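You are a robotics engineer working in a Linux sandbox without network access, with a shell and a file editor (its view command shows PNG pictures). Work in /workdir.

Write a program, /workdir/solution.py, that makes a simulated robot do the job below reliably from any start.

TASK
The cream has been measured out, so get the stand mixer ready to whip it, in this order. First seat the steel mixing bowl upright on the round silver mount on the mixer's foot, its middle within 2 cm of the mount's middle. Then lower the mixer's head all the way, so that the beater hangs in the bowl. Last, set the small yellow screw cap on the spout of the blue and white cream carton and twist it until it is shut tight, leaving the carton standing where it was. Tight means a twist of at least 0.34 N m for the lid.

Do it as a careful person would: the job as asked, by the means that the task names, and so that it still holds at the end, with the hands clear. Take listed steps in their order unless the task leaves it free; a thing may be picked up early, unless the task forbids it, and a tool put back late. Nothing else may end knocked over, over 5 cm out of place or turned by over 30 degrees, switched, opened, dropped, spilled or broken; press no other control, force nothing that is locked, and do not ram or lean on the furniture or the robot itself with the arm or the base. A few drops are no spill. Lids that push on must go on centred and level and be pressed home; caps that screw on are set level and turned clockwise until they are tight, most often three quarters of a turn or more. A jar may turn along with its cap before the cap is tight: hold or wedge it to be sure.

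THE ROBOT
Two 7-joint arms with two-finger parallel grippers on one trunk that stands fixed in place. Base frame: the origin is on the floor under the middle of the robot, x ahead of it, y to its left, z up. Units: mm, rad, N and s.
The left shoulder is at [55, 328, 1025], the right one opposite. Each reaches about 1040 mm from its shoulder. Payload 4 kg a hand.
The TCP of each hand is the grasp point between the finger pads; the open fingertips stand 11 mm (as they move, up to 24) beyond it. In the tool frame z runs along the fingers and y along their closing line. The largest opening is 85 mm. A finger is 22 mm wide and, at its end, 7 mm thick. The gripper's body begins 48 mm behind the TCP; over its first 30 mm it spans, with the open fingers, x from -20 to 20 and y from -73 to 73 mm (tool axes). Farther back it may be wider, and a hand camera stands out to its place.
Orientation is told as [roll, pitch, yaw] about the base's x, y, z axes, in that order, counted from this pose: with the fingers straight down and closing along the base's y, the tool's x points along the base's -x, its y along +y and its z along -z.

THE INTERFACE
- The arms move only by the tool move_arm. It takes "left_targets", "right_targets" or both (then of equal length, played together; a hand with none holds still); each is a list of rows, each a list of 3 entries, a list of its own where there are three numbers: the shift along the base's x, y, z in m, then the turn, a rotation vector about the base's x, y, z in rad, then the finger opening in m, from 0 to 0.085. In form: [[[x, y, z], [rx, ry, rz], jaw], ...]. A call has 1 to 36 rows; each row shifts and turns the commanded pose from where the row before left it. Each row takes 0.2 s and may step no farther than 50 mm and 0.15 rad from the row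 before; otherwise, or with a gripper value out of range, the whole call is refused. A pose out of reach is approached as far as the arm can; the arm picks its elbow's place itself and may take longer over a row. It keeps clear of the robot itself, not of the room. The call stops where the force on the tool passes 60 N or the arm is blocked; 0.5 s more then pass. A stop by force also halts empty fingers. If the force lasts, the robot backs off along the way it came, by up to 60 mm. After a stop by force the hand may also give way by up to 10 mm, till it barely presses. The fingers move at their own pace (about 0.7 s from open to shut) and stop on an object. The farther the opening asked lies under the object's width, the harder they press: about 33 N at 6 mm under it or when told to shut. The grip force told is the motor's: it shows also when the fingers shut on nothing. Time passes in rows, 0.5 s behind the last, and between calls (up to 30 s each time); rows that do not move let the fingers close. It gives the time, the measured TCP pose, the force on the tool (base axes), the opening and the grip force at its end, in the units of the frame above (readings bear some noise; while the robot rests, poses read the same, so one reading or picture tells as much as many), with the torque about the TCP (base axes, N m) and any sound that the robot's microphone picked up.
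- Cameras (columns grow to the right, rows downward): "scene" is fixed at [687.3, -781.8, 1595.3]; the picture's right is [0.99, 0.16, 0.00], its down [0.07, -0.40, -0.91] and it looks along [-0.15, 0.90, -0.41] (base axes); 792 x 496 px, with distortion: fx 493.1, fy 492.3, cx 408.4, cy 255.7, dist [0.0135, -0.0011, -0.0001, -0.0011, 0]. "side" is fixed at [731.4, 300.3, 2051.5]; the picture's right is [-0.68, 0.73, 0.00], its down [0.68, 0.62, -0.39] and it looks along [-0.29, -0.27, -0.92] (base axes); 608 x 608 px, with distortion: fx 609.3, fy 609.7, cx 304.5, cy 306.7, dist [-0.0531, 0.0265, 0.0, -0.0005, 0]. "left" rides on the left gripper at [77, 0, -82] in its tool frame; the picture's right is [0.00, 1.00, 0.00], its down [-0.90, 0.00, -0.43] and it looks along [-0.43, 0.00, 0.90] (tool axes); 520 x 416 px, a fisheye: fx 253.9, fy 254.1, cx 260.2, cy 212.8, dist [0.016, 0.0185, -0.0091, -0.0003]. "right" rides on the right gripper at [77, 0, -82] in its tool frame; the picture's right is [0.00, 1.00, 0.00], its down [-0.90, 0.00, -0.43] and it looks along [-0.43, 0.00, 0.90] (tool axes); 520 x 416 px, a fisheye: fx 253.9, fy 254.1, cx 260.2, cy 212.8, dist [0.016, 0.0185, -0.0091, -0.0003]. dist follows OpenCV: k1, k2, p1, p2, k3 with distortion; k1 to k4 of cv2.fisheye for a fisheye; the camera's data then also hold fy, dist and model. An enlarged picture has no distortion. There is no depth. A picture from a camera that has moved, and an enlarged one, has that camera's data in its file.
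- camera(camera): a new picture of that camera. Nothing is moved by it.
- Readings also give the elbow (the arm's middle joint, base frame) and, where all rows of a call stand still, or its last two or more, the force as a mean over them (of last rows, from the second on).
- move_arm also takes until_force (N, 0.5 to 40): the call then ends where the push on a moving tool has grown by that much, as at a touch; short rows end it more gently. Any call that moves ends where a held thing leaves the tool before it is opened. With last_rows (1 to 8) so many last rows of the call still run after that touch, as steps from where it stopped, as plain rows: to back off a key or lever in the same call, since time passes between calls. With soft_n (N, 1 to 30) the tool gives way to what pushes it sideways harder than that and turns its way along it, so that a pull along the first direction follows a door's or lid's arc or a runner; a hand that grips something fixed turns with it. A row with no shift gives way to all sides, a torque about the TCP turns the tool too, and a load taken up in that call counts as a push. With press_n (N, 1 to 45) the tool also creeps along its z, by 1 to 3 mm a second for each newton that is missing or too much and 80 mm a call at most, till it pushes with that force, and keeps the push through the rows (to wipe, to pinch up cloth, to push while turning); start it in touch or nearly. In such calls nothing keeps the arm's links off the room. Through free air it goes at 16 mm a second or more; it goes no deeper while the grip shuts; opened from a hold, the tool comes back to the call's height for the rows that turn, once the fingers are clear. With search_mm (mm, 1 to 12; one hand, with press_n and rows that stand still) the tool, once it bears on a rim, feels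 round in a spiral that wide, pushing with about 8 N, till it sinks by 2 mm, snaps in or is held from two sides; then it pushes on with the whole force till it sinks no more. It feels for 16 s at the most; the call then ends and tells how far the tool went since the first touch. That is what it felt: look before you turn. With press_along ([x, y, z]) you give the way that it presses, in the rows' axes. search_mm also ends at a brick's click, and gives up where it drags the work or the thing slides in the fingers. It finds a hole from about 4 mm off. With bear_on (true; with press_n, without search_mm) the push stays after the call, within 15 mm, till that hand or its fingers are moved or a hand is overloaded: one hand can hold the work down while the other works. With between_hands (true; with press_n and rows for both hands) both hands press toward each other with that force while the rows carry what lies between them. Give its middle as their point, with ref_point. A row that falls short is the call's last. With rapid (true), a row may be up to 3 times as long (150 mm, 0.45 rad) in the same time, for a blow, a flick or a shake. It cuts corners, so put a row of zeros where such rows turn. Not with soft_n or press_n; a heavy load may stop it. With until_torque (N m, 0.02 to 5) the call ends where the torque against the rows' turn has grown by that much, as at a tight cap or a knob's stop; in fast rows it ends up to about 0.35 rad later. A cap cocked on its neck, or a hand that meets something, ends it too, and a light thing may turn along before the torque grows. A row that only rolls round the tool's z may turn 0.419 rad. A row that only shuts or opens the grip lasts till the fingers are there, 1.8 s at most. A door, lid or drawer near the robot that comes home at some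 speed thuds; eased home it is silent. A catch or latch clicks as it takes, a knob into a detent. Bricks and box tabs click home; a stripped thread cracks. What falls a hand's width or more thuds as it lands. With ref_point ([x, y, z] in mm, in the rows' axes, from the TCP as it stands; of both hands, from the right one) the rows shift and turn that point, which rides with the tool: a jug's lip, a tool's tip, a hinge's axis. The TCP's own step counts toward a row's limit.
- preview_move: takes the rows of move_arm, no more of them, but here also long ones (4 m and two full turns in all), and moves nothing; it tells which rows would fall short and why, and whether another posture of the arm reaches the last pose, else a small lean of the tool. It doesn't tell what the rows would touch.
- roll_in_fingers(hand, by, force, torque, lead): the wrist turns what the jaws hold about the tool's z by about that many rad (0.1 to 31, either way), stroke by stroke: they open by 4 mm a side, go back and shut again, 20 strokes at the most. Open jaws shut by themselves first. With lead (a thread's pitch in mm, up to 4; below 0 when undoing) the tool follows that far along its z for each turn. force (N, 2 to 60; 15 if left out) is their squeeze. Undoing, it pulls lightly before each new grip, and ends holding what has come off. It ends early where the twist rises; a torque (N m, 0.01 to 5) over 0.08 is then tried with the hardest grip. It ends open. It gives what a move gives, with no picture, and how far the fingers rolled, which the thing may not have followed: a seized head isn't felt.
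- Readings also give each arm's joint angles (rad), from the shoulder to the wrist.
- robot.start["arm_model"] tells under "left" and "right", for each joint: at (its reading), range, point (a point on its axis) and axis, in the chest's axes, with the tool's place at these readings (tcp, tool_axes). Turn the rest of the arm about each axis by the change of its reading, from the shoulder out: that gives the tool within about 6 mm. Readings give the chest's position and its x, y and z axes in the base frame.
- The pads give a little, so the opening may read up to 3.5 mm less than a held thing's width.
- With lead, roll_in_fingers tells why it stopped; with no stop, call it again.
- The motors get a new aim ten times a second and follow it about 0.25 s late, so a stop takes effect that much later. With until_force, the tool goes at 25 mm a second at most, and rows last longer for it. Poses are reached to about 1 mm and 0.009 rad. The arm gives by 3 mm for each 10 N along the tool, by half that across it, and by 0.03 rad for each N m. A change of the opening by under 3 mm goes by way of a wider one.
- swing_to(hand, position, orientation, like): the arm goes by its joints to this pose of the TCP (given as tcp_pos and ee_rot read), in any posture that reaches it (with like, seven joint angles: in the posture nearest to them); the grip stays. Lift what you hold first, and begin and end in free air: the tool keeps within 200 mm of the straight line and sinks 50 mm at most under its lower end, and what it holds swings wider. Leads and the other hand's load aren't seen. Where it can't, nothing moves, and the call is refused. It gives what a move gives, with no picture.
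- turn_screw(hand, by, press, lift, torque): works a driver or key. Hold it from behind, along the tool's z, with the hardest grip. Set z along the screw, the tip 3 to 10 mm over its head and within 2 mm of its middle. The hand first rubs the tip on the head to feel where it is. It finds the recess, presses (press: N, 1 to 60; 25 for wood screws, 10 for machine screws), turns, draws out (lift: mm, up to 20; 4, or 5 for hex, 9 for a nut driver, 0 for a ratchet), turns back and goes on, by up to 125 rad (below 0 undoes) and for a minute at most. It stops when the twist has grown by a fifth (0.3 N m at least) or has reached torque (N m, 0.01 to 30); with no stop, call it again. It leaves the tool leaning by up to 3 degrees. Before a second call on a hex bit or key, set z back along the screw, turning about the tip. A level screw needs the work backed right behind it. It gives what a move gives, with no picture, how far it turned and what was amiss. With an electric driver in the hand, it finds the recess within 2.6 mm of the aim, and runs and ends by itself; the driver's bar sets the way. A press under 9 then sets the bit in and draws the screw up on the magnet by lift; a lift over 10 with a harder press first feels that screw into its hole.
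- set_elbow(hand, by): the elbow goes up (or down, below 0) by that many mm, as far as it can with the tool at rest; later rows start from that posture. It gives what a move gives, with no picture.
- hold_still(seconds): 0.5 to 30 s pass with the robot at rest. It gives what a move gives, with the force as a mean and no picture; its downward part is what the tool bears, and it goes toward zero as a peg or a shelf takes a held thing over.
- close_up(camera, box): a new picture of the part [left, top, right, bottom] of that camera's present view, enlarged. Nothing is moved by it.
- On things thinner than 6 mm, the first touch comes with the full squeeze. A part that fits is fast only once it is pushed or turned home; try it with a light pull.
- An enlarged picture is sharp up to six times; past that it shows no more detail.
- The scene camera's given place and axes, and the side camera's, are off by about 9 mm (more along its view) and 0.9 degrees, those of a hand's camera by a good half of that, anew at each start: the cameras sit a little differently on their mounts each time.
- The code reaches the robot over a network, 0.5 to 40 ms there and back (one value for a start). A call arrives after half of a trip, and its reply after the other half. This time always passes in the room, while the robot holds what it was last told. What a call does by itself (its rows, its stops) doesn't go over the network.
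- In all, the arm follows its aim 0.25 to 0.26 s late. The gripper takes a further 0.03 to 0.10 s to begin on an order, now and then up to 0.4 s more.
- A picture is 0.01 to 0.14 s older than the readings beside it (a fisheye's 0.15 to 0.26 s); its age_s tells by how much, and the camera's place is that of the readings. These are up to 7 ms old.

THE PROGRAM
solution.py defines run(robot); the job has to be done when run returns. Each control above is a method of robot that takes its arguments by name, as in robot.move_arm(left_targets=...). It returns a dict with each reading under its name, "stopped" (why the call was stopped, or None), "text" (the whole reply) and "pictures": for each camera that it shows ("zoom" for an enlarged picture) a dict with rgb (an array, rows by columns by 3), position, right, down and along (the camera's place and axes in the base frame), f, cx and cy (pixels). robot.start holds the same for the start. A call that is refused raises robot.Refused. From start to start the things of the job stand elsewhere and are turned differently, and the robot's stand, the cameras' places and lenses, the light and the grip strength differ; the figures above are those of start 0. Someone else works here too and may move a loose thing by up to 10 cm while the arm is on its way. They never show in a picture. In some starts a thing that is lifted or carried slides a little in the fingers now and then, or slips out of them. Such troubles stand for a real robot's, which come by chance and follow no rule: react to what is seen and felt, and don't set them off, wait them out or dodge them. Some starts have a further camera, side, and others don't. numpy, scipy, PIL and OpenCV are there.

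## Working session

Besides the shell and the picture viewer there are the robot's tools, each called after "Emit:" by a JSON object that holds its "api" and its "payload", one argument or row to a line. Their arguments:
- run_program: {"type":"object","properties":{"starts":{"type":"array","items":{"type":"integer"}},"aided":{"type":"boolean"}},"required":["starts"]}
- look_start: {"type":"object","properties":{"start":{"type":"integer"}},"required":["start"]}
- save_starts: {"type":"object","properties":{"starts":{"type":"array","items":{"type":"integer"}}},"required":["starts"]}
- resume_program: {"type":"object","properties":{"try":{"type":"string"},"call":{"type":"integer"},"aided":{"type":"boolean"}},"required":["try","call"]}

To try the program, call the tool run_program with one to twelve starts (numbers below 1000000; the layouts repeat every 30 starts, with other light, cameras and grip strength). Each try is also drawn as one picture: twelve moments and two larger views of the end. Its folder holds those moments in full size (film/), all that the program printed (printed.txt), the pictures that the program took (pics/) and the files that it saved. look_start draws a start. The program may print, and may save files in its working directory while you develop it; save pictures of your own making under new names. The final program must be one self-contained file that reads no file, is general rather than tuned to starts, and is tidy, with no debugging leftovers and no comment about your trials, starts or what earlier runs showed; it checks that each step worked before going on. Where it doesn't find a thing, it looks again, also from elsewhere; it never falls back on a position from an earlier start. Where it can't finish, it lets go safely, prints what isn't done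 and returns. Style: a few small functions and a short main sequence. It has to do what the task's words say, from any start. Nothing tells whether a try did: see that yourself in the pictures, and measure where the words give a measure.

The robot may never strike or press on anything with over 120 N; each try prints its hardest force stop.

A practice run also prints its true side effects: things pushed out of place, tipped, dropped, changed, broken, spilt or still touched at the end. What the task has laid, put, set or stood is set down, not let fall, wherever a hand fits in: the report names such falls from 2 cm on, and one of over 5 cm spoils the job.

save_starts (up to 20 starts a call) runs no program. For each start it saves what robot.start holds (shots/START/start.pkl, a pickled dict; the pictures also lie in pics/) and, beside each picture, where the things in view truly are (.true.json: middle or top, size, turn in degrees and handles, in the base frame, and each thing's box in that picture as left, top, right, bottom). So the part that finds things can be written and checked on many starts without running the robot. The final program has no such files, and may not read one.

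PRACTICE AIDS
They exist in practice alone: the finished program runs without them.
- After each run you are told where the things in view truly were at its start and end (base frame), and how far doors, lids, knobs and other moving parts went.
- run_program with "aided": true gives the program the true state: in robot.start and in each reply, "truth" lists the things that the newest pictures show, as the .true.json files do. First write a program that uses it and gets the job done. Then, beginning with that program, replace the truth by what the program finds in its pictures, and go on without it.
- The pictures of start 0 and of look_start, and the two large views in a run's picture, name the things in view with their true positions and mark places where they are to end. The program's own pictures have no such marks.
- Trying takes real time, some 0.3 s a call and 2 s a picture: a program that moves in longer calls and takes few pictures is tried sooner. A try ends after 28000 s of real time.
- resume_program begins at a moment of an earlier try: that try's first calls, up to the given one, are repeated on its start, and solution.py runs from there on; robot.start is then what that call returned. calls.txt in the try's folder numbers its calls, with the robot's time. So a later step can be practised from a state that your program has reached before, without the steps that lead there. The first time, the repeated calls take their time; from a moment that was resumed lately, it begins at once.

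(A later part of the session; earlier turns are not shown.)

```bash
cd /workdir; cat > summ.py <<'E'
import json,glob,pickle,sys
for s in range(30):
    T={}
    for f in glob.glob(f'shots/{s}/pics/*.true.json'):
        for t in json.load(open(f))['things']: T[t['name']]=t
    d=pickle.load(open(f'shots/{s}/start.pkl','rb'))
    print('==',s,d['left_tcp_pos'],d['right_tcp_pos'],d['chest position'],{c:(p['position'].round().tolist(),p['rgb'].shape,p['f'],p.get('model')) for c,p in d['pictures'].items() if c!='right'})
    for n,t in sorted(T.items()):
        print('   ',n,t['centre'],t.get('size',''),t.get('yaw',''),t.get('foot_top_z',''),t.get('handles',''),t.get('pivot',''),t.get('axis',''),t.get('now',''))
E
python3 summ.py
```

```text
== 0 [373.5, 335.4, 1129.2] [373.8, -335.3, 1129.5] [0.1, 0.3, 1024.8] {'scene': ([687.0, -782.0, 1595.0], (496, 792, 3), 493.1, 'radial'), 'left': ([296.0, 336.0, 1211.0], (416, 520, 3), 253.9, 'fisheye'), 'side': ([731.0, 300.0, 2052.0], (608, 608, 3), 609.3, 'radial')}
    double cream carton [599.0, 285.0, 976.0] [57.0, 57.0, 133.0] 67.0 [910.0, 1043.0]    
    lid [720.0, 240.0, 915.0] [27.0, 27.0, 11.0] 90.0 [910.0, 921.0]    
    microwave door [606.0, -494.0, 1061.0]    [[554.0, -654.0, 1061.0]] [592.0, -307.0, 1055.0] [0.0, 0.0, -1.0] 0.0
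    mixer bowl [515.0, -223.0, 985.0] [237.0, 200.0, 150.0] 90.0 [910.0, 1060.0] [[515.0, -111.0, 1010.0]]   
    stand mixer [688.0, 20.0, 1022.0] [254.0, 350.0, 224.0] -90.0 [910.0, 1134.0]    
    stand mixer beater [614.0, 20.0, 1234.0]     [658.0, 20.0, 1271.0] [0.77, 0.0, 0.64] 0.0
    stand mixer head [784.0, 20.0, 1272.0]    [[672.0, 20.0, 1409.0]] [823.0, 20.0, 1142.0] [0.0, 1.0, 0.0] 50.0
== 1 [373.7, 335.6, 1129.0] [373.5, -335.5, 1129.1] [-0.0, 0.1, 1024.8] {'scene': ([-1324.0, 679.0, 1590.0], (496, 792, 3), 679.0, 'radial'), 'left': ([297.0, 336.0, 1211.0], (416, 520, 3), 253.9, 'fisheye'), 'side': ([318.0, 527.0, 2270.0], (608, 608, 3), 684.5, 'radial')}
    double cream carton [179.0, 573.0, 976.0] [57.0, 57.0, 133.0] -53.0 [910.0, 1043.0]    
    lid [375.0, 643.0, 915.0] [27.0, 27.0, 11.0] 135.0 [910.0, 921.0]    
    mixer bowl [557.0, 171.0, 985.0] [237.0, 200.0, 150.0] 135.0 [910.0, 1060.0] [[478.0, 250.0, 1010.0]]   
    stand mixer [508.0, 465.0, 1022.0] [254.0, 350.0, 224.0] -45.0 [910.0, 1134.0]    
    stand mixer beater [456.0, 413.0, 1234.0]     [486.0, 444.0, 1271.0] [0.54, 0.54, 0.64] 0.0
    stand mixer head [576.0, 534.0, 1272.0]    [[497.0, 454.0, 1409.0]] [603.0, 561.0, 1142.0] [-0.71, 0.71, 0.0] 50.0
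    stand mixer speed dial [662.0, 517.0, 1216.0]    [[661.0, 518.0, 1216.0]] [654.0, 525.0, 1216.0] [-0.71, 0.71, 0.0] 0.0
== 2 [373.5, 335.5, 1129.4] [373.8, -335.3, 1129.4] [-0.0, -0.1, 1024.8] {'scene': ([570.0, 827.0, 1426.0], (496, 792, 3), 519.7, 'radial'), 'left': ([296.0, 336.0, 1211.0], (416, 520, 3), 253.9, 'fisheye'), 'side': ([793.0, 102.0, 2123.0], (608, 608, 3), 601.0, 'radial')}
    double cream carton [801.0, 118.0, 976.0] [57.0, 57.0, 133.0] -134.0 [910.0, 1043.0]    
    microwave door [606.0, -594.0, 1061.0]    [[554.0, -754.0, 1061.0]] [592.0, -407.0, 1055.0] [0.0, 0.0, -1.0] 0.0
    mixer bowl [515.0, -323.0, 985.0] [237.0, 200.0, 150.0] 90.0 [910.0, 1060.0] [[515.0, -211.0, 1010.0]]   
    stand mixer [688.0, -80.0, 1022.0] [254.0, 350.0, 224.0] -90.0 [910.0, 1134.0]    
    stand mixer beater [614.0, -80.0, 1234.0]     [658.0, -80.0, 1271.0] [0.77, 0.0, 0.64] 0.0
    stand mixer head [784.0, -80.0, 1272.0]    [[672.0, -80.0, 1409.0]] [823.0, -80.0, 1142.0] [0.0, 1.0, 0.0] 50.0
== 3 [373.6, 335.5, 1129.5] [373.9, -335.4, 1129.5] [0.1, 0.0, 1025.0] {'scene': ([-601.0, -1625.0, 2043.0], (496, 792, 3), 679.0, 'radial'), 'left': ([297.0, 335.0, 1211.0], (416, 520, 3), 253.9, 'fisheye'), 'side': ([372.0, 171.0, 2105.0], (608, 608, 3), 616.3, 'radial')}
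    double cream carton [461.0, 214.0, 976.0] [57.0, 57.0, 133.0] -91.0 [910.0, 1043.0]    
    lid [720.0, 240.0, 915.0] [27.0, 27.0, 11.0] 90.0 [910.0, 921.0]    
    microwave door [606.0, -494.0, 1061.0]    [[554.0, -654.0, 1061.0]] [592.0, -307.0, 1055.0] [0.0, 0.0, -1.0] 0.0
    mixer bowl [503.0, -244.0, 985.0] [237.0, 200.0, 150.0] 90.0 [910.0, 1061.0] [[502.0, -133.0, 1010.0]]   
    stand mixer [688.0, 20.0, 1022.0] [254.0, 350.0, 224.0] -90.0 [910.0, 1134.0]    
    stand mixer beater [614.0, 20.0, 1234.0]     [658.0, 20.0, 1271.0] [0.77, 0.0, 0.64] 0.0
    stand mixer head [784.0, 20.0, 1272.0]    [[672.0, 20.0, 1409.0]] [823.0, 20.0, 1142.0] [0.0, 1.0, 0.0] 50.0
== 4 [373.6, 335.5, 1129.4] [373.7, -335.2, 1129.4] [0.1, -0.0, 1024.8] {'scene': ([371.0, -873.0, 1530.0], (496, 792, 3), 467.7, 'radial'), 'left': ([297.0, 335.0, 1211.0], (416, 520, 3), 253.9, 'fisheye'), 'side': ([769.0, 109.0, 2132.0], (608, 608, 3), 597.4, 'radial')}
    double cream carton [781.0, 233.0, 977.0] [57.0, 57.0, 133.0] 5.0 [910.0, 1044.0]    
    microwave door [656.0, -594.0, 1061.0]    [[604.0, -754.0, 1061.0]] [642.0, -407.0, 1055.0] [0.0, 0.0, -1.0] 0.0
    mixer bowl [551.0, -306.0, 985.0] [237.0, 200.0, 150.0] 90.0 [910.0, 1060.0] [[551.0, -194.0, 1010.0]]   
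    stand mixer [680.0, -35.0, 1022.0] [254.0, 350.0, 224.0] -90.0 [910.0, 1134.0]    
    stand mixer beater [606.0, -35.0, 1234.0]     [649.0, -35.0, 1270.0] [0.76, 0.0, 0.64] 0.0
    stand mixer head [776.0, -35.0, 1272.0]    [[664.0, -35.0, 1408.0]] [815.0, -35.0, 1142.0] [0.0, 1.0, 0.0] 49.9
== 5 [373.4, 335.6, 1129.4] [373.8, -335.1, 1129.5] [0.1, 0.1, 1024.9] {'scene': ([430.0, -842.0, 1506.0], (496, 792, 3), 469.8, 'radial'), 'left': ([297.0, 335.0, 1211.0], (416, 520, 3), 253.9, 'fisheye'), 'side': ([527.0, 238.0, 2103.0], (608, 608, 3), 656.1, 'radial')}
    double cream carton [509.0, 266.0, 976.0] [57.0, 57.0, 133.0] 133.0 [910.0, 1043.0]    
    lid [670.0, 240.0, 915.0] [27.0, 27.0, 11.0] 90.0 [910.0, 921.0]    
    microwave door [556.0, -494.0, 1061.0]    [[504.0, -654.0, 1061.0]] [542.0, -307.0, 1055.0] [0.0, 0.0, -1.0] 0.0
    microwave stop button [540.0, -716.0, 959.0]    [[538.0, -716.0, 959.0]]  [1.0, 0.0, 0.0] -0.0
    microwave time dial [531.0, -738.0, 1067.0]    [[528.0, -738.0, 1067.0]] [542.0, -738.0, 1067.0] [1.0, 0.0, 0.0] -0.0
    microwave turntable [737.0, -502.0, 958.0]     [737.0, -502.0, 950.0] [0.0, 0.0, 1.0] 0.0
    mixer bowl [448.0, -242.0, 985.0] [237.0, 200.0, 150.0] 90.0 [910.0, 1060.0] [[448.0, -130.0, 1010.0]]   
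    stand mixer [653.0, 46.0, 1022.0] [254.0, 350.0, 224.0] -80.0 [910.0, 1134.0]    
    stand mixer beater [580.0, 33.0, 1234.0]     [623.0, 41.0, 1270.0] [0.75, 0.14, 0.64] 0.0
    stand mixer head [747.0, 63.0, 1272.0]    [[637.0, 43.0, 1408.0]] [786.0, 70.0, 1142.0] [-0.18, 0.98, 0.0] 49.9
== 6 [373.4, 335.5, 1129.3] [373.9, -335.2, 1129.2] [-0.1, 0.1, 1024.8] {'scene': ([489.0, -894.0, 1466.0], (496, 792, 3), 485.1, 'radial'), 'left': ([296.0, 336.0, 1211.0], (416, 520, 3), 253.9, 'fisheye'), 'side': ([684.0, 93.0, 2158.0], (608, 608, 3), 626.1, 'radial')}
    double cream carton [657.0, 221.0, 976.0] [57.0, 57.0, 133.0] 156.0 [910.0, 1043.0]    
    microwave door [656.0, -544.0, 1061.0]    [[604.0, -704.0, 1061.0]] [642.0, -357.0, 1055.0] [0.0, 0.0, -1.0] 0.0
    mixer bowl [565.0, -273.0, 985.0] [237.0, 200.0, 150.0] 90.0 [910.0, 1060.0] [[565.0, -161.0, 1010.0]]   
    stand mixer [738.0, -30.0, 1022.0] [254.0, 350.0, 224.0] -90.0 [910.0, 1134.0]    
    stand mixer beater [664.0, -30.0, 1234.0]     [708.0, -30.0, 1271.0] [0.77, 0.0, 0.64] 0.0
    stand mixer head [834.0, -30.0, 1272.0]    [[722.0, -30.0, 1409.0]] [873.0, -30.0, 1142.0] [0.0, 1.0, 0.0] 50.0
== 7 [373.6, 335.5, 1129.4] [373.8, -335.2, 1129.5] [0.1, 0.1, 1024.8] {'scene': ([759.0, -916.0, 1544.0], (496, 792, 3), 510.0, 'radial'), 'left': ([297.0, 335.0, 1211.0], (416, 520, 3), 253.9, 'fisheye'), 'side': ([722.0, 91.0, 2172.0], (608, 608, 3), 634.0, 'radial')}
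    double cream carton [802.0, 227.0, 977.0] [57.0, 57.0, 133.0] 144.0 [910.0, 1044.0]    
    microwave door [656.0, -594.0, 1061.0]    [[604.0, -754.0, 1061.0]] [642.0, -407.0, 1055.0] [0.0, 0.0, -1.0] 0.0
    mixer bowl [565.0, -323.0, 985.0] [237.0, 200.0, 150.0] 90.0 [910.0, 1060.0] [[565.0, -211.0, 1010.0]]   
    stand mixer [738.0, -80.0, 1022.0] [254.0, 350.0, 224.0] -90.0 [910.0, 1134.0]    
    stand mixer beater [664.0, -80.0, 1234.0]     [708.0, -80.0, 1271.0] [0.77, 0.0, 0.64] 0.0
    stand mixer head [834.0, -80.0, 1272.0]    [[722.0, -80.0, 1409.0]] [873.0, -80.0, 1142.0] [0.0, 1.0, 0.0] 50.0
== 8 [373.7, 335.6, 1129.3] [373.7, -335.3, 1129.4] [0.0, -0.2, 1024.7] {'scene': ([538.0, -867.0, 1462.0], (496, 792, 3), 491.7, 'radial'), 'left': ([297.0, 335.0, 1212.0], (416, 520, 3), 253.9, 'fisheye'), 'side': ([567.0, -226.0, 2129.0], (608, 608, 3), 655.9, 'radial')}
    double cream carton [679.0, 280.0, 976.0] [57.0, 57.0, 133.0] -12.0 [910.0, 1043.0]    
    microwave door [656.0, -494.0, 1061.0]    [[604.0, -654.0, 1061.0]] [642.0, -307.0, 1055.0] [0.0, 0.0, -1.0] 0.0
    mixer bowl [549.0, -232.0, 985.0] [237.0, 200.0, 150.0] 90.0 [910.0, 1060.0] [[549.0, -120.0, 1010.0]]   
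    stand mixer [764.0, 70.0, 1022.0] [254.0, 350.0, 224.0] -88.0 [910.0, 1134.0]    
    stand mixer beater [690.0, 67.0, 1234.0]     [733.0, 69.0, 1270.0] [0.76, 0.03, 0.64] 0.0
    stand mixer head [860.0, 74.0, 1272.0]    [[748.0, 69.0, 1408.0]] [899.0, 75.0, 1142.0] [-0.04, 1.0, 0.0] 49.9
== 9 [373.3, 335.5, 1129.5] [373.9, -335.4, 1129.5] [-0.1, -0.1, 1024.8] {'scene': ([-507.0, 1169.0, 1499.0], (496, 792, 3), 679.0, 'radial'), 'left': ([297.0, 335.0, 1211.0], (416, 520, 3), 253.9, 'fisheye'), 'side': ([622.0, 243.0, 2100.0], (608, 608, 3), 644.5, 'radial')}
    double cream carton [676.0, 269.0, 976.0] [57.0, 57.0, 133.0] -74.0 [910.0, 1043.0]    
    lid [720.0, 190.0, 915.0] [27.0, 27.0, 11.0] 90.0 [910.0, 921.0]    
    microwave door [606.0, -544.0, 1061.0]    [[554.0, -704.0, 1061.0]] [592.0, -357.0, 1055.0] [0.0, 0.0, -1.0] 0.0
    mixer bowl [515.0, -273.0, 985.0] [237.0, 200.0, 150.0] 90.0 [910.0, 1060.0] [[515.0, -161.0, 1010.0]]   
    stand mixer [688.0, -30.0, 1022.0] [254.0, 350.0, 224.0] -90.0 [910.0, 1134.0]    
    stand mixer beater [614.0, -30.0, 1234.0]     [658.0, -30.0, 1271.0] [0.77, 0.0, 0.64] 0.0
    stand mixer head [784.0, -30.0, 1272.0]    [[672.0, -30.0, 1409.0]] [823.0, -30.0, 1142.0] [0.0, 1.0, 0.0] 50.0
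== 10 [373.4, 335.6, 1129.1] [373.9, -335.3, 1129.4] [0.1, 0.2, 1024.7] {'scene': ([664.0, -823.0, 1607.0], (496, 792, 3), 489.3, 'radial'), 'left': ([297.0, 335.0, 1211.0], (416, 520, 3), 253.9, 'fisheye'), 'side': ([519.0, 121.0, 2128.0], (608, 608, 3), 699.9, 'radial')}
    double cream carton [500.0, 246.0, 976.0] [57.0, 57.0, 133.0] 89.0 [910.0, 1043.0]    
    lid [720.0, 190.0, 915.0] [27.0, 27.0, 11.0] 90.0 [910.0, 921.0]    
    microwave door [606.0, -544.0, 1061.0]    [[554.0, -704.0, 1061.0]] [592.0, -357.0, 1055.0] [0.0, 0.0, -1.0] 0.0
    mixer bowl [515.0, -273.0, 985.0] [237.0, 200.0, 150.0] 90.0 [910.0, 1060.0] [[515.0, -161.0, 1010.0]]   
    stand mixer [688.0, -30.0, 1022.0] [254.0, 350.0, 224.0] -90.0 [910.0, 1134.0]    
    stand mixer beater [614.0, -30.0, 1234.0]     [658.0, -30.0, 1271.0] [0.77, 0.0, 0.64] 0.0
    stand mixer head [784.0, -30.0, 1272.0]    [[672.0, -30.0, 1409.0]] [823.0, -30.0, 1142.0] [0.0, 1.0, 0.0] 50.0
== 11 [373.5, 335.5, 1129.4] [373.8, -335.3, 1129.3] [-0.1, -0.1, 1024.7] {'scene': ([379.0, 758.0, 1604.0], (496, 792, 3), 515.1, 'radial'), 'left': ([297.0, 335.0, 1211.0], (416, 520, 3), 253.9, 'fisheye'), 'side': ([737.0, 154.0, 2131.0], (608, 608, 3), 659.2, 'radial')}
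    double cream carton [611.0, 155.0, 976.0] [57.0, 57.0, 133.0] 11.0 [910.0, 1043.0]    
    lid [670.0, 140.0, 915.0] [27.0, 27.0, 11.0] 90.0 [910.0, 921.0]    
    microwave door [556.0, -594.0, 1061.0]    [[504.0, -754.0, 1061.0]] [542.0, -407.0, 1055.0] [0.0, 0.0, -1.0] 0.0
    mixer bowl [465.0, -323.0, 985.0] [237.0, 200.0, 150.0] 90.0 [910.0, 1060.0] [[465.0, -211.0, 1010.0]]   
    stand mixer [756.0, -30.0, 1022.0] [254.0, 350.0, 224.0] -90.0 [910.0, 1134.0]    
    stand mixer beater [682.0, -31.0, 1234.0]     [725.0, -30.0, 1270.0] [0.76, 0.01, 0.64] 0.0
    stand mixer head [852.0, -29.0, 1272.0]    [[740.0, -30.0, 1408.0]] [891.0, -29.0, 1142.0] [-0.01, 1.0, 0.0] 49.9
== 12 [373.5, 335.4, 1129.2] [373.9, -335.2, 1129.4] [0.0, -0.1, 1024.9] {'scene': ([456.0, -897.0, 1510.0], (496, 792, 3), 492.0, 'radial'), 'left': ([297.0, 336.0, 1211.0], (416, 520, 3), 253.9, 'fisheye'), 'side': ([724.0, 182.0, 2171.0], (608, 608, 3), 695.6, 'radial')}
    double cream carton [683.0, 263.0, 976.0] [57.0, 57.0, 133.0] -63.0 [910.0, 1043.0]    
    microwave door [706.0, -544.0, 1061.0]    [[654.0, -704.0, 1061.0]] [692.0, -357.0, 1055.0] [0.0, 0.0, -1.0] 0.0
    mixer bowl [615.0, -273.0, 985.0] [237.0, 200.0, 150.0] 90.0 [910.0, 1060.0] [[615.0, -161.0, 1010.0]]   
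    stand mixer [788.0, -30.0, 1022.0] [254.0, 350.0, 224.0] -90.0 [910.0, 1134.0]    
    stand mixer head [884.0, -30.0, 1272.0]    [[772.0, -30.0, 1409.0]] [923.0, -30.0, 1142.0] [0.0, 1.0, 0.0] 50.0
== 13 [373.4, 335.5, 1129.6] [373.7, -335.3, 1129.4] [-0.1, -0.1, 1024.8] {'scene': ([225.0, -1518.0, 1700.0], (496, 792, 3), 679.0, 'radial'), 'left': ([297.0, 336.0, 1211.0], (416, 520, 3), 253.9, 'fisheye'), 'side': ([384.0, -202.0, 2096.0], (608, 608, 3), 559.5, 'radial')}
    double cream carton [547.0, 318.0, 976.0] [57.0, 57.0, 133.0] -13.0 [910.0, 1043.0]    
    microwave door [656.0, -494.0, 1061.0]    [[604.0, -654.0, 1061.0]] [642.0, -307.0, 1055.0] [0.0, 0.0, -1.0] 0.0
    mixer bowl [565.0, -223.0, 985.0] [237.0, 200.0, 150.0] 90.0 [910.0, 1060.0] [[565.0, -111.0, 1010.0]]   
    stand mixer [738.0, 20.0, 1022.0] [254.0, 350.0, 224.0] -90.0 [910.0, 1134.0]    
    stand mixer beater [664.0, 20.0, 1234.0]     [708.0, 20.0, 1271.0] [0.77, 0.0, 0.64] 0.0
    stand mixer head [834.0, 20.0, 1272.0]    [[722.0, 20.0, 1409.0]] [873.0, 20.0, 1142.0] [0.0, 1.0, 0.0] 50.0
== 14 [373.5, 335.6, 1129.5] [373.8, -335.4, 1129.3] [0.1, -0.0, 1024.8] {'scene': ([374.0, 749.0, 1613.0], (496, 792, 3), 534.3, 'radial'), 'left': ([296.0, 336.0, 1211.0], (416, 520, 3), 253.9, 'fisheye'), 'side': ([420.0, 37.0, 2150.0], (608, 608, 3), 687.9, 'radial')}
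    double cream carton [515.0, 96.0, 976.0] [57.0, 57.0, 133.0] -158.0 [910.0, 1043.0]    
    microwave door [606.0, -594.0, 1061.0]    [[554.0, -754.0, 1061.0]] [592.0, -407.0, 1055.0] [0.0, 0.0, -1.0] 0.0
    mixer bowl [515.0, -323.0, 985.0] [237.0, 200.0, 150.0] 90.0 [910.0, 1060.0] [[515.0, -211.0, 1010.0]]   
    stand mixer [688.0, -80.0, 1022.0] [254.0, 350.0, 224.0] -90.0 [910.0, 1134.0]    
    stand mixer beater [614.0, -80.0, 1234.0]     [658.0, -80.0, 1271.0] [0.77, 0.0, 0.64] 0.0
    stand mixer head [784.0, -80.0, 1272.0]    [[672.0, -80.0, 1409.0]] [823.0, -80.0, 1142.0] [0.0, 1.0, 0.0] 50.0
== 15 [373.3, 335.4, 1129.6] [373.7, -335.3, 1129.4] [-0.1, 0.1, 1024.7] {'scene': ([586.0, -831.0, 1566.0], (496, 792, 3), 478.8, 'radial'), 'left': ([297.0, 336.0, 1211.0], (416, 520, 3), 253.9, 'fisheye'), 'side': ([436.0, -58.0, 2134.0], (608, 608, 3), 692.3, 'radial')}
    double cream carton [450.0, 33.0, 976.0] [57.0, 57.0, 133.0] -174.0 [910.0, 1043.0]    
    lid [720.0, 190.0, 915.0] [27.0, 27.0, 11.0] 90.0 [910.0, 921.0]    
    microwave door [606.0, -544.0, 1061.0]    [[554.0, -704.0, 1061.0]] [592.0, -357.0, 1055.0] [0.0, 0.0, -1.0] 0.0
    mixer bowl [515.0, -273.0, 985.0] [237.0, 200.0, 150.0] 90.0 [910.0, 1060.0] [[515.0, -161.0, 1010.0]]   
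    stand mixer [688.0, -30.0, 1022.0] [254.0, 350.0, 224.0] -90.0 [910.0, 1134.0]    
    stand mixer beater [614.0, -30.0, 1234.0]     [658.0, -30.0, 1271.0] [0.77, 0.0, 0.64] 0.0
    stand mixer head [784.0, -30.0, 1272.0]    [[672.0, -30.0, 1409.0]] [823.0, -30.0, 1142.0] [0.0, 1.0, 0.0] 50.0
== 16 [373.6, 335.5, 1129.5] [373.7, -335.3, 1129.3] [-0.0, 0.1, 1024.9] {'scene': ([42.0, 983.0, 1762.0], (496, 792, 3), 667.1, 'radial'), 'left': ([296.0, 335.0, 1211.0], (416, 520, 3), 253.9, 'fisheye'), 'side': ([509.0, 133.0, 2147.0], (608, 608, 3), 523.9, 'radial')}
    double cream carton [561.0, 223.0, 976.0] [57.0, 57.0, 133.0] -111.0 [910.0, 1043.0]    
    lid [670.0, 190.0, 915.0] [27.0, 27.0, 11.0] 90.0 [910.0, 921.0]    
    microwave door [556.0, -544.0, 1061.0]    [[504.0, -704.0, 1061.0]] [542.0, -357.0, 1055.0] [0.0, 0.0, -1.0] 0.0
    mixer bowl [449.0, -290.0, 985.0] [237.0, 200.0, 150.0] 90.0 [910.0, 1060.0] [[449.0, -178.0, 1010.0]]   
    stand mixer [738.0, -76.0, 1022.0] [254.0, 350.0, 224.0] -17.0 [910.0, 1134.0]    
    stand mixer beater [716.0, -147.0, 1234.0]     [729.0, -105.0, 1270.0] [0.22, 0.73, 0.64] 0.0
    stand mixer head [766.0, 16.0, 1272.0]    [[733.0, -91.0, 1408.0]] [777.0, 53.0, 1142.0] [-0.96, 0.29, 0.0] 49.9
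== 17 [373.6, 335.6, 1129.5] [373.7, -335.2, 1129.5] [0.0, -0.1, 1024.9] {'scene': ([371.0, -803.0, 1515.0], (496, 792, 3), 461.0, 'radial'), 'left': ([297.0, 335.0, 1211.0], (416, 520, 3), 253.9, 'fisheye'), 'side': ([453.0, 214.0, 2099.0], (608, 608, 3), 571.8, 'radial')}
    double cream carton [545.0, 212.0, 976.0] [57.0, 57.0, 133.0] -165.0 [910.0, 1043.0]    
    lid [720.0, 240.0, 915.0] [27.0, 27.0, 11.0] 90.0 [910.0, 921.0]    
    microwave door [606.0, -494.0, 1061.0]    [[554.0, -654.0, 1061.0]] [592.0, -307.0, 1055.0] [0.0, 0.0, -1.0] 0.0
    mixer bowl [515.0, -223.0, 985.0] [237.0, 200.0, 150.0] 90.0 [910.0, 1060.0] [[515.0, -111.0, 1010.0]]   
    stand mixer [779.0, -40.0, 1022.0] [254.0, 350.0, 224.0] -4.0 [910.0, 1134.0]    
    stand mixer head [785.0, 56.0, 1272.0]    [[778.0, -56.0, 1408.0]] [787.0, 95.0, 1142.0] [-1.0, 0.06, 0.0] 49.9
== 18 [373.5, 335.4, 1129.1] [373.8, -335.3, 1129.3] [-0.1, 0.0, 1024.8] {'scene': ([493.0, -873.0, 1503.0], (496, 792, 3), 474.7, 'radial'), 'left': ([295.0, 336.0, 1210.0], (416, 520, 3), 253.9, 'fisheye'), 'side': ([225.0, -77.0, 2094.0], (608, 608, 3), 669.3, 'radial')}
    double cream carton [415.0, 65.0, 976.0] [57.0, 57.0, 133.0] 97.0 [910.0, 1043.0]    
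    lid [670.0, 190.0, 915.0] [27.0, 27.0, 11.0] 90.0 [910.0, 921.0]    
    microwave door [556.0, -544.0, 1061.0]    [[504.0, -704.0, 1061.0]] [542.0, -357.0, 1055.0] [0.0, 0.0, -1.0] 0.0
    mixer bowl [451.0, -289.0, 985.0] [237.0, 200.0, 150.0] 90.0 [910.0, 1060.0] [[451.0, -177.0, 1010.0]]   
    stand mixer [662.0, 3.0, 1022.0] [254.0, 350.0, 224.0] -84.0 [910.0, 1134.0]    
    stand mixer beater [588.0, -4.0, 1234.0]     [631.0, 0.0, 1270.0] [0.76, 0.07, 0.64] 0.0
    stand mixer head [757.0, 13.0, 1272.0]    [[646.0, 1.0, 1408.0]] [796.0, 16.0, 1142.0] [-0.1, 1.0, 0.0] 49.9
== 19 [373.5, 335.4, 1129.5] [373.8, -335.3, 1129.5] [0.0, -0.0, 1024.9] {'scene': ([696.0, 1117.0, 1679.0], (496, 792, 3), 679.0, 'radial'), 'left': ([296.0, 335.0, 1212.0], (416, 520, 3), 253.9, 'fisheye'), 'side': ([583.0, 254.0, 2098.0], (608, 608, 3), 754.9, 'radial')}
    double cream carton [617.0, 192.0, 976.0] [57.0, 57.0, 133.0] -138.0 [910.0, 1043.0]    
    lid [720.0, 190.0, 915.0] [27.0, 27.0, 11.0] 90.0 [910.0, 921.0]    
    microwave door [606.0, -544.0, 1061.0]    [[554.0, -704.0, 1061.0]] [592.0, -357.0, 1055.0] [0.0, 0.0, -1.0] 0.0
    mixer bowl [515.0, -273.0, 985.0] [237.0, 200.0, 150.0] 90.0 [910.0, 1060.0] [[515.0, -161.0, 1010.0]]   
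    stand mixer [688.0, -30.0, 1022.0] [254.0, 350.0, 224.0] -90.0 [910.0, 1134.0]    
    stand mixer beater [614.0, -30.0, 1234.0]     [658.0, -30.0, 1271.0] [0.77, 0.0, 0.64] 0.0
    stand mixer head [784.0, -30.0, 1272.0]    [[672.0, -30.0, 1409.0]] [823.0, -30.0, 1142.0] [0.0, 1.0, 0.0] 50.0
== 20 [373.6, 335.6, 1129.5] [373.9, -335.3, 1129.3] [0.0, -0.1, 1024.9] {'scene': ([652.0, -896.0, 1427.0], (496, 792, 3), 499.7, 'radial'), 'left': ([297.0, 335.0, 1211.0], (416, 520, 3), 253.9, 'fisheye'), 'side': ([454.0, 159.0, 2122.0], (608, 608, 3), 699.0, 'radial')}
    double cream carton [543.0, 242.0, 976.0] [57.0, 57.0, 133.0] 177.0 [910.0, 1043.0]    
    lid [720.0, 190.0, 915.0] [27.0, 27.0, 11.0] 90.0 [910.0, 921.0]    
    microwave door [606.0, -544.0, 1061.0]    [[554.0, -704.0, 1061.0]] [592.0, -357.0, 1055.0] [0.0, 0.0, -1.0] 0.0
    mixer bowl [498.0, -294.0, 985.0] [237.0, 200.0, 150.0] 90.0 [910.0, 1060.0] [[498.0, -182.0, 1010.0]]   
    stand mixer [688.0, -30.0, 1022.0] [254.0, 350.0, 224.0] -90.0 [910.0, 1134.0]    
    stand mixer beater [614.0, -30.0, 1234.0]     [658.0, -30.0, 1271.0] [0.77, 0.0, 0.64] 0.0
    stand mixer head [784.0, -30.0, 1272.0]    [[672.0, -30.0, 1409.0]] [823.0, -30.0, 1142.0] [0.0, 1.0, 0.0] 50.0
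== 21 [373.5, 335.6, 1129.3] [373.7, -335.5, 1129.4] [-0.1, -0.1, 1024.8] {'scene': ([626.0, -864.0, 1459.0], (496, 792, 3), 532.2, 'radial'), 'left': ([296.0, 336.0, 1211.0], (416, 520, 3), 253.9, 'fisheye'), 'side': ([428.0, 160.0, 2140.0], (608, 608, 3), 658.2, 'radial')}
    double cream carton [469.0, 240.0, 976.0] [57.0, 57.0, 133.0] 176.0 [910.0, 1043.0]    
    lid [720.0, 290.0, 915.0] [27.0, 27.0, 11.0] 90.0 [910.0, 921.0]    
    microwave door [606.0, -444.0, 1061.0]    [[554.0, -604.0, 1061.0]] [592.0, -257.0, 1055.0] [0.0, 0.0, -1.0] 0.0
    microwave stop button [590.0, -666.0, 959.0]    [[588.0, -666.0, 959.0]]  [1.0, 0.0, 0.0] -0.0
    microwave time dial [581.0, -688.0, 1067.0]    [[578.0, -688.0, 1067.0]] [592.0, -688.0, 1067.0] [1.0, 0.0, 0.0] -0.0
    mixer bowl [515.0, -173.0, 985.0] [237.0, 200.0, 150.0] 90.0 [910.0, 1060.0] [[515.0, -61.0, 1010.0]]   
    stand mixer [688.0, 70.0, 1022.0] [254.0, 350.0, 224.0] -90.0 [910.0, 1134.0]    
    stand mixer beater [614.0, 70.0, 1234.0]     [658.0, 70.0, 1271.0] [0.77, 0.0, 0.64] 0.0
    stand mixer head [784.0, 70.0, 1272.0]    [[672.0, 70.0, 1409.0]] [823.0, 70.0, 1142.0] [0.0, 1.0, 0.0] 50.0
== 22 [373.5, 335.6, 1129.4] [373.8, -335.4, 1129.2] [-0.0, -0.2, 1024.6] {'scene': ([262.0, 1147.0, 1453.0], (496, 792, 3), 679.0, 'radial'), 'left': ([297.0, 335.0, 1211.0], (416, 520, 3), 253.9, 'fisheye'), 'side': ([648.0, 306.0, 2085.0], (608, 608, 3), 622.8, 'radial')}
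    double cream carton [729.0, 255.0, 976.0] [57.0, 57.0, 133.0] -90.0 [910.0, 1043.0]    
    lid [720.0, 190.0, 915.0] [27.0, 27.0, 11.0] 90.0 [910.0, 921.0]    
    microwave door [606.0, -544.0, 1061.0]    [[554.0, -704.0, 1061.0]] [592.0, -357.0, 1055.0] [0.0, 0.0, -1.0] 0.0
    mixer bowl [498.0, -300.0, 985.0] [237.0, 200.0, 150.0] 90.0 [910.0, 1060.0] [[498.0, -188.0, 1010.0]]   
    stand mixer [688.0, -30.0, 1022.0] [254.0, 350.0, 224.0] -90.0 [910.0, 1134.0]    
    stand mixer beater [614.0, -30.0, 1234.0]     [658.0, -30.0, 1271.0] [0.77, 0.0, 0.64] 0.0
    stand mixer head [784.0, -30.0, 1272.0]    [[672.0, -30.0, 1409.0]] [823.0, -30.0, 1142.0] [0.0, 1.0, 0.0] 50.0
== 23 [373.5, 335.5, 1129.4] [373.6, -335.2, 1129.1] [0.0, -0.1, 1024.8] {'scene': ([416.0, -864.0, 1612.0], (496, 792, 3), 484.9, 'radial'), 'left': ([297.0, 335.0, 1211.0], (416, 520, 3), 253.9, 'fisheye'), 'side': ([677.0, 105.0, 2188.0], (608, 608, 3), 716.1, 'radial')}
    double cream carton [707.0, 234.0, 976.0] [57.0, 57.0, 133.0] 59.0 [910.0, 1043.0]    
    microwave door [706.0, -544.0, 1061.0]    [[654.0, -704.0, 1061.0]] [692.0, -357.0, 1055.0] [0.0, 0.0, -1.0] 0.0
    mixer bowl [600.0, -290.0, 985.0] [237.0, 200.0, 150.0] 90.0 [910.0, 1060.0] [[600.0, -178.0, 1010.0]]   
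    stand mixer [788.0, -30.0, 1022.0] [254.0, 350.0, 224.0] -90.0 [910.0, 1134.0]    
    stand mixer head [884.0, -30.0, 1272.0]    [[772.0, -30.0, 1409.0]] [923.0, -30.0, 1142.0] [0.0, 1.0, 0.0] 50.0
== 24 [373.7, 335.4, 1129.4] [373.8, -335.2, 1129.3] [0.0, -0.2, 1024.7] {'scene': ([524.0, -949.0, 1444.0], (496, 792, 3), 489.9, 'radial'), 'left': ([297.0, 336.0, 1211.0], (416, 520, 3), 253.9, 'fisheye'), 'side': ([706.0, 122.0, 2168.0], (608, 608, 3), 607.2, 'radial')}
    double cream carton [825.0, 208.0, 976.0] [57.0, 57.0, 133.0] -7.0 [910.0, 1043.0]    
    microwave door [656.0, -594.0, 1061.0]    [[604.0, -754.0, 1061.0]] [642.0, -407.0, 1055.0] [0.0, 0.0, -1.0] 0.0
    mixer bowl [565.0, -323.0, 985.0] [237.0, 200.0, 150.0] 90.0 [910.0, 1060.0] [[565.0, -211.0, 1010.0]]   
    stand mixer [738.0, -80.0, 1022.0] [254.0, 350.0, 224.0] -90.0 [910.0, 1134.0]    
    stand mixer beater [664.0, -80.0, 1234.0]     [708.0, -80.0, 1271.0] [0.77, 0.0, 0.64] 0.0
    stand mixer head [834.0, -80.0, 1272.0]    [[722.0, -80.0, 1409.0]] [873.0, -80.0, 1142.0] [0.0, 1.0, 0.0] 50.0
== 25 [373.4, 335.5, 1129.2] [373.8, -335.3, 1129.6] [-0.1, 0.1, 1024.9] {'scene': ([290.0, -846.0, 1397.0], (496, 792, 3), 464.6, 'radial'), 'left': ([297.0, 336.0, 1211.0], (416, 520, 3), 253.9, 'fisheye'), 'side': ([580.0, 221.0, 2109.0], (608, 608, 3), 642.2, 'radial')}
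    double cream carton [713.0, 249.0, 976.0] [57.0, 57.0, 133.0] 170.0 [910.0, 1043.0]    
    lid [720.0, 190.0, 915.0] [27.0, 27.0, 11.0] 90.0 [910.0, 921.0]    
    microwave door [606.0, -544.0, 1061.0]    [[554.0, -704.0, 1061.0]] [592.0, -357.0, 1055.0] [0.0, 0.0, -1.0] 0.0
    mixer bowl [515.0, -273.0, 985.0] [237.0, 200.0, 150.0] 90.0 [910.0, 1060.0] [[515.0, -161.0, 1010.0]]   
    stand mixer [688.0, -30.0, 1022.0] [254.0, 350.0, 224.0] -90.0 [910.0, 1134.0]    
    stand mixer beater [614.0, -30.0, 1234.0]     [658.0, -30.0, 1271.0] [0.77, 0.0, 0.64] 0.0
    stand mixer head [784.0, -30.0, 1272.0]    [[672.0, -30.0, 1409.0]] [823.0, -30.0, 1142.0] [0.0, 1.0, 0.0] 50.0
== 26 [373.6, 335.6, 1129.4] [374.0, -335.3, 1129.4] [-0.0, -0.1, 1024.8] {'scene': ([302.0, -780.0, 1510.0], (496, 792, 3), 510.9, 'radial'), 'left': ([296.0, 336.0, 1211.0], (416, 520, 3), 253.9, 'fisheye'), 'side': ([572.0, 232.0, 2111.0], (608, 608, 3), 695.4, 'radial')}
    double cream carton [565.0, 172.0, 976.0] [57.0, 57.0, 133.0] 2.0 [910.0, 1043.0]    
    lid [670.0, 190.0, 915.0] [27.0, 27.0, 11.0] 90.0 [910.0, 921.0]    
    microwave door [556.0, -544.0, 1061.0]    [[504.0, -704.0, 1061.0]] [542.0, -357.0, 1055.0] [0.0, 0.0, -1.0] 0.0
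    mixer bowl [520.0, -178.0, 985.0] [237.0, 200.0, 150.0] 90.0 [910.0, 1060.0] [[520.0, -66.0, 1010.0]]   
    stand mixer [799.0, -24.0, 1022.0] [254.0, 350.0, 224.0] -4.0 [910.0, 1134.0]    
    stand mixer head [806.0, 72.0, 1272.0]    [[798.0, -40.0, 1408.0]] [809.0, 111.0, 1142.0] [-1.0, 0.07, 0.0] 49.9
== 27 [373.6, 335.5, 1129.3] [373.8, -335.3, 1129.3] [-0.1, -0.1, 1024.9] {'scene': ([452.0, -866.0, 1488.0], (496, 792, 3), 464.6, 'radial'), 'left': ([297.0, 335.0, 1211.0], (416, 520, 3), 253.9, 'fisheye'), 'side': ([589.0, 187.0, 2118.0], (608, 608, 3), 661.0, 'radial')}
    double cream carton [518.0, 275.0, 976.0] [57.0, 57.0, 133.0] -42.0 [910.0, 1043.0]    
    lid [720.0, 190.0, 915.0] [27.0, 27.0, 11.0] 90.0 [910.0, 921.0]    
    microwave door [606.0, -544.0, 1061.0]    [[554.0, -704.0, 1061.0]] [592.0, -357.0, 1055.0] [0.0, 0.0, -1.0] 0.0
    mixer bowl [515.0, -273.0, 985.0] [237.0, 200.0, 150.0] 90.0 [910.0, 1060.0] [[515.0, -161.0, 1010.0]]   
    stand mixer [688.0, -30.0, 1022.0] [254.0, 350.0, 224.0] -90.0 [910.0, 1134.0]    
    stand mixer beater [614.0, -30.0, 1234.0]     [658.0, -30.0, 1271.0] [0.77, 0.0, 0.64] 0.0
    stand mixer head [784.0, -30.0, 1272.0]    [[672.0, -30.0, 1409.0]] [823.0, -30.0, 1142.0] [0.0, 1.0, 0.0] 50.0
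== 28 [373.7, 335.5, 1129.5] [373.8, -335.3, 1129.5] [0.1, 0.1, 1024.8] {'scene': ([94.0, -1061.0, 1646.0], (496, 792, 3), 672.1, 'radial'), 'left': ([296.0, 336.0, 1211.0], (416, 520, 3), 253.9, 'fisheye'), 'side': ([-1334.0, 1836.0, 1950.0], (608, 608, 3), 769.5, 'radial')}
    double cream carton [463.0, 266.0, 976.0] [57.0, 57.0, 133.0] -130.0 [910.0, 1043.0]    
    lid [670.0, 240.0, 915.0] [27.0, 27.0, 11.0] 90.0 [910.0, 921.0]    
    microwave door [556.0, -494.0, 1061.0]    [[504.0, -654.0, 1061.0]] [542.0, -307.0, 1055.0] [0.0, 0.0, -1.0] 0.0
    microwave stop button [540.0, -716.0, 959.0]    [[538.0, -716.0, 959.0]]  [1.0, 0.0, 0.0] -0.0
    microwave time dial [531.0, -738.0, 1067.0]    [[528.0, -738.0, 1067.0]] [542.0, -738.0, 1067.0] [1.0, 0.0, 0.0] -0.0
    microwave turntable [737.0, -502.0, 958.0]     [737.0, -502.0, 950.0] [0.0, 0.0, 1.0] 0.0
    mixer bowl [465.0, -223.0, 985.0] [237.0, 200.0, 150.0] 90.0 [910.0, 1060.0] [[465.0, -111.0, 1010.0]]   
    stand mixer [710.0, -33.0, 1022.0] [254.0, 350.0, 224.0] 0.0 [910.0, 1134.0]    
    stand mixer beater [710.0, -107.0, 1234.0]     [710.0, -64.0, 1270.0] [0.01, 0.76, 0.64] 0.0
    stand mixer head [710.0, 63.0, 1272.0]    [[710.0, -49.0, 1408.0]] [711.0, 102.0, 1142.0] [-1.0, 0.01, 0.0] 49.9
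== 29 [373.5, 335.4, 1129.3] [373.7, -335.4, 1129.3] [-0.0, -0.0, 1024.9] {'scene': ([376.0, -844.0, 1405.0], (496, 792, 3), 454.8, 'radial'), 'left': ([296.0, 335.0, 1211.0], (416, 520, 3), 253.9, 'fisheye'), 'side': ([578.0, 171.0, 2118.0], (608, 608, 3), 633.2, 'radial')}
    double cream carton [605.0, 295.0, 976.0] [57.0, 57.0, 133.0] 37.0 [910.0, 1043.0]    
    lid [720.0, 240.0, 915.0] [27.0, 27.0, 11.0] 90.0 [910.0, 921.0]    
    microwave door [606.0, -494.0, 1061.0]    [[554.0, -654.0, 1061.0]] [592.0, -307.0, 1055.0] [0.0, 0.0, -1.0] 0.0
    mixer bowl [501.0, -243.0, 985.0] [237.0, 200.0, 150.0] 90.0 [910.0, 1060.0] [[501.0, -131.0, 1010.0]]   
    stand mixer [768.0, -24.0, 1022.0] [254.0, 350.0, 224.0] 1.0 [910.0, 1134.0]    
    stand mixer head [767.0, 72.0, 1272.0]    [[768.0, -40.0, 1408.0]] [767.0, 111.0, 1142.0] [-1.0, -0.01, 0.0] 49.9
```

```bash
cd /workdir; mkdir -p my; cat > mont.py <<'E'
import cv2,numpy as np,sys
def mont(files,out,cols,scale=1.0,labels=None):
    ims=[cv2.imread(f) if isinstance(f,str) else f for f in files]
    h=max(i.shape[0] for i in ims); w=max(i.shape[1] for i in ims)
    h2,w2=int(h*scale),int(w*scale)
    rows=(len(ims)+cols-1)//cols
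    M=np.zeros((rows*h2,cols*w2,3),np.uint8)
    for k,i in enumerate(ims):
        i=cv2.resize(i,None,fx=scale,fy=scale,interpolation=cv2.INTER_AREA if scale<1 else cv2.INTER_CUBIC)[:h2,:w2].copy()
        cv2.putText(i,str(labels[k] if labels else k),(4,16),0,0.55,(0,255,255),2)
        M[k//cols*h2:k//cols*h2+i.shape[0],k%cols*w2:k%cols*w2+i.shape[1]]=i
    cv2.imwrite(out,M)
if __name__=='__main__':
    out,cols,scale=sys.argv[1],int(sys.argv[2]),float(sys.argv[3])
    mont(sys.argv[4:],out,cols,scale,['/'.join(f.replace('/pics','').split('/')[-2:])[:-4] for f in sys.argv[4:]])
E
python3 mont.py my/side_a.png 4 0.8 $(for i in 1 2 3 4 5 11 14 15 16 17 18 22; do echo shots/$i/pics/000_side.png; done)
python3 mont.py my/side_b.png 4 0.8 $(for i in 6 7 8 12 13 23 24 25 26 27 28 29; do echo shots/$i/pics/000_side.png; done)
python3 mont.py my/scene_a.png 3 0.8 $(for i in 1 2 3 9 11 13 14 16 17 19 22 28; do echo shots/$i/pics/000_scene.png; done)
```

```text
(no output)
```

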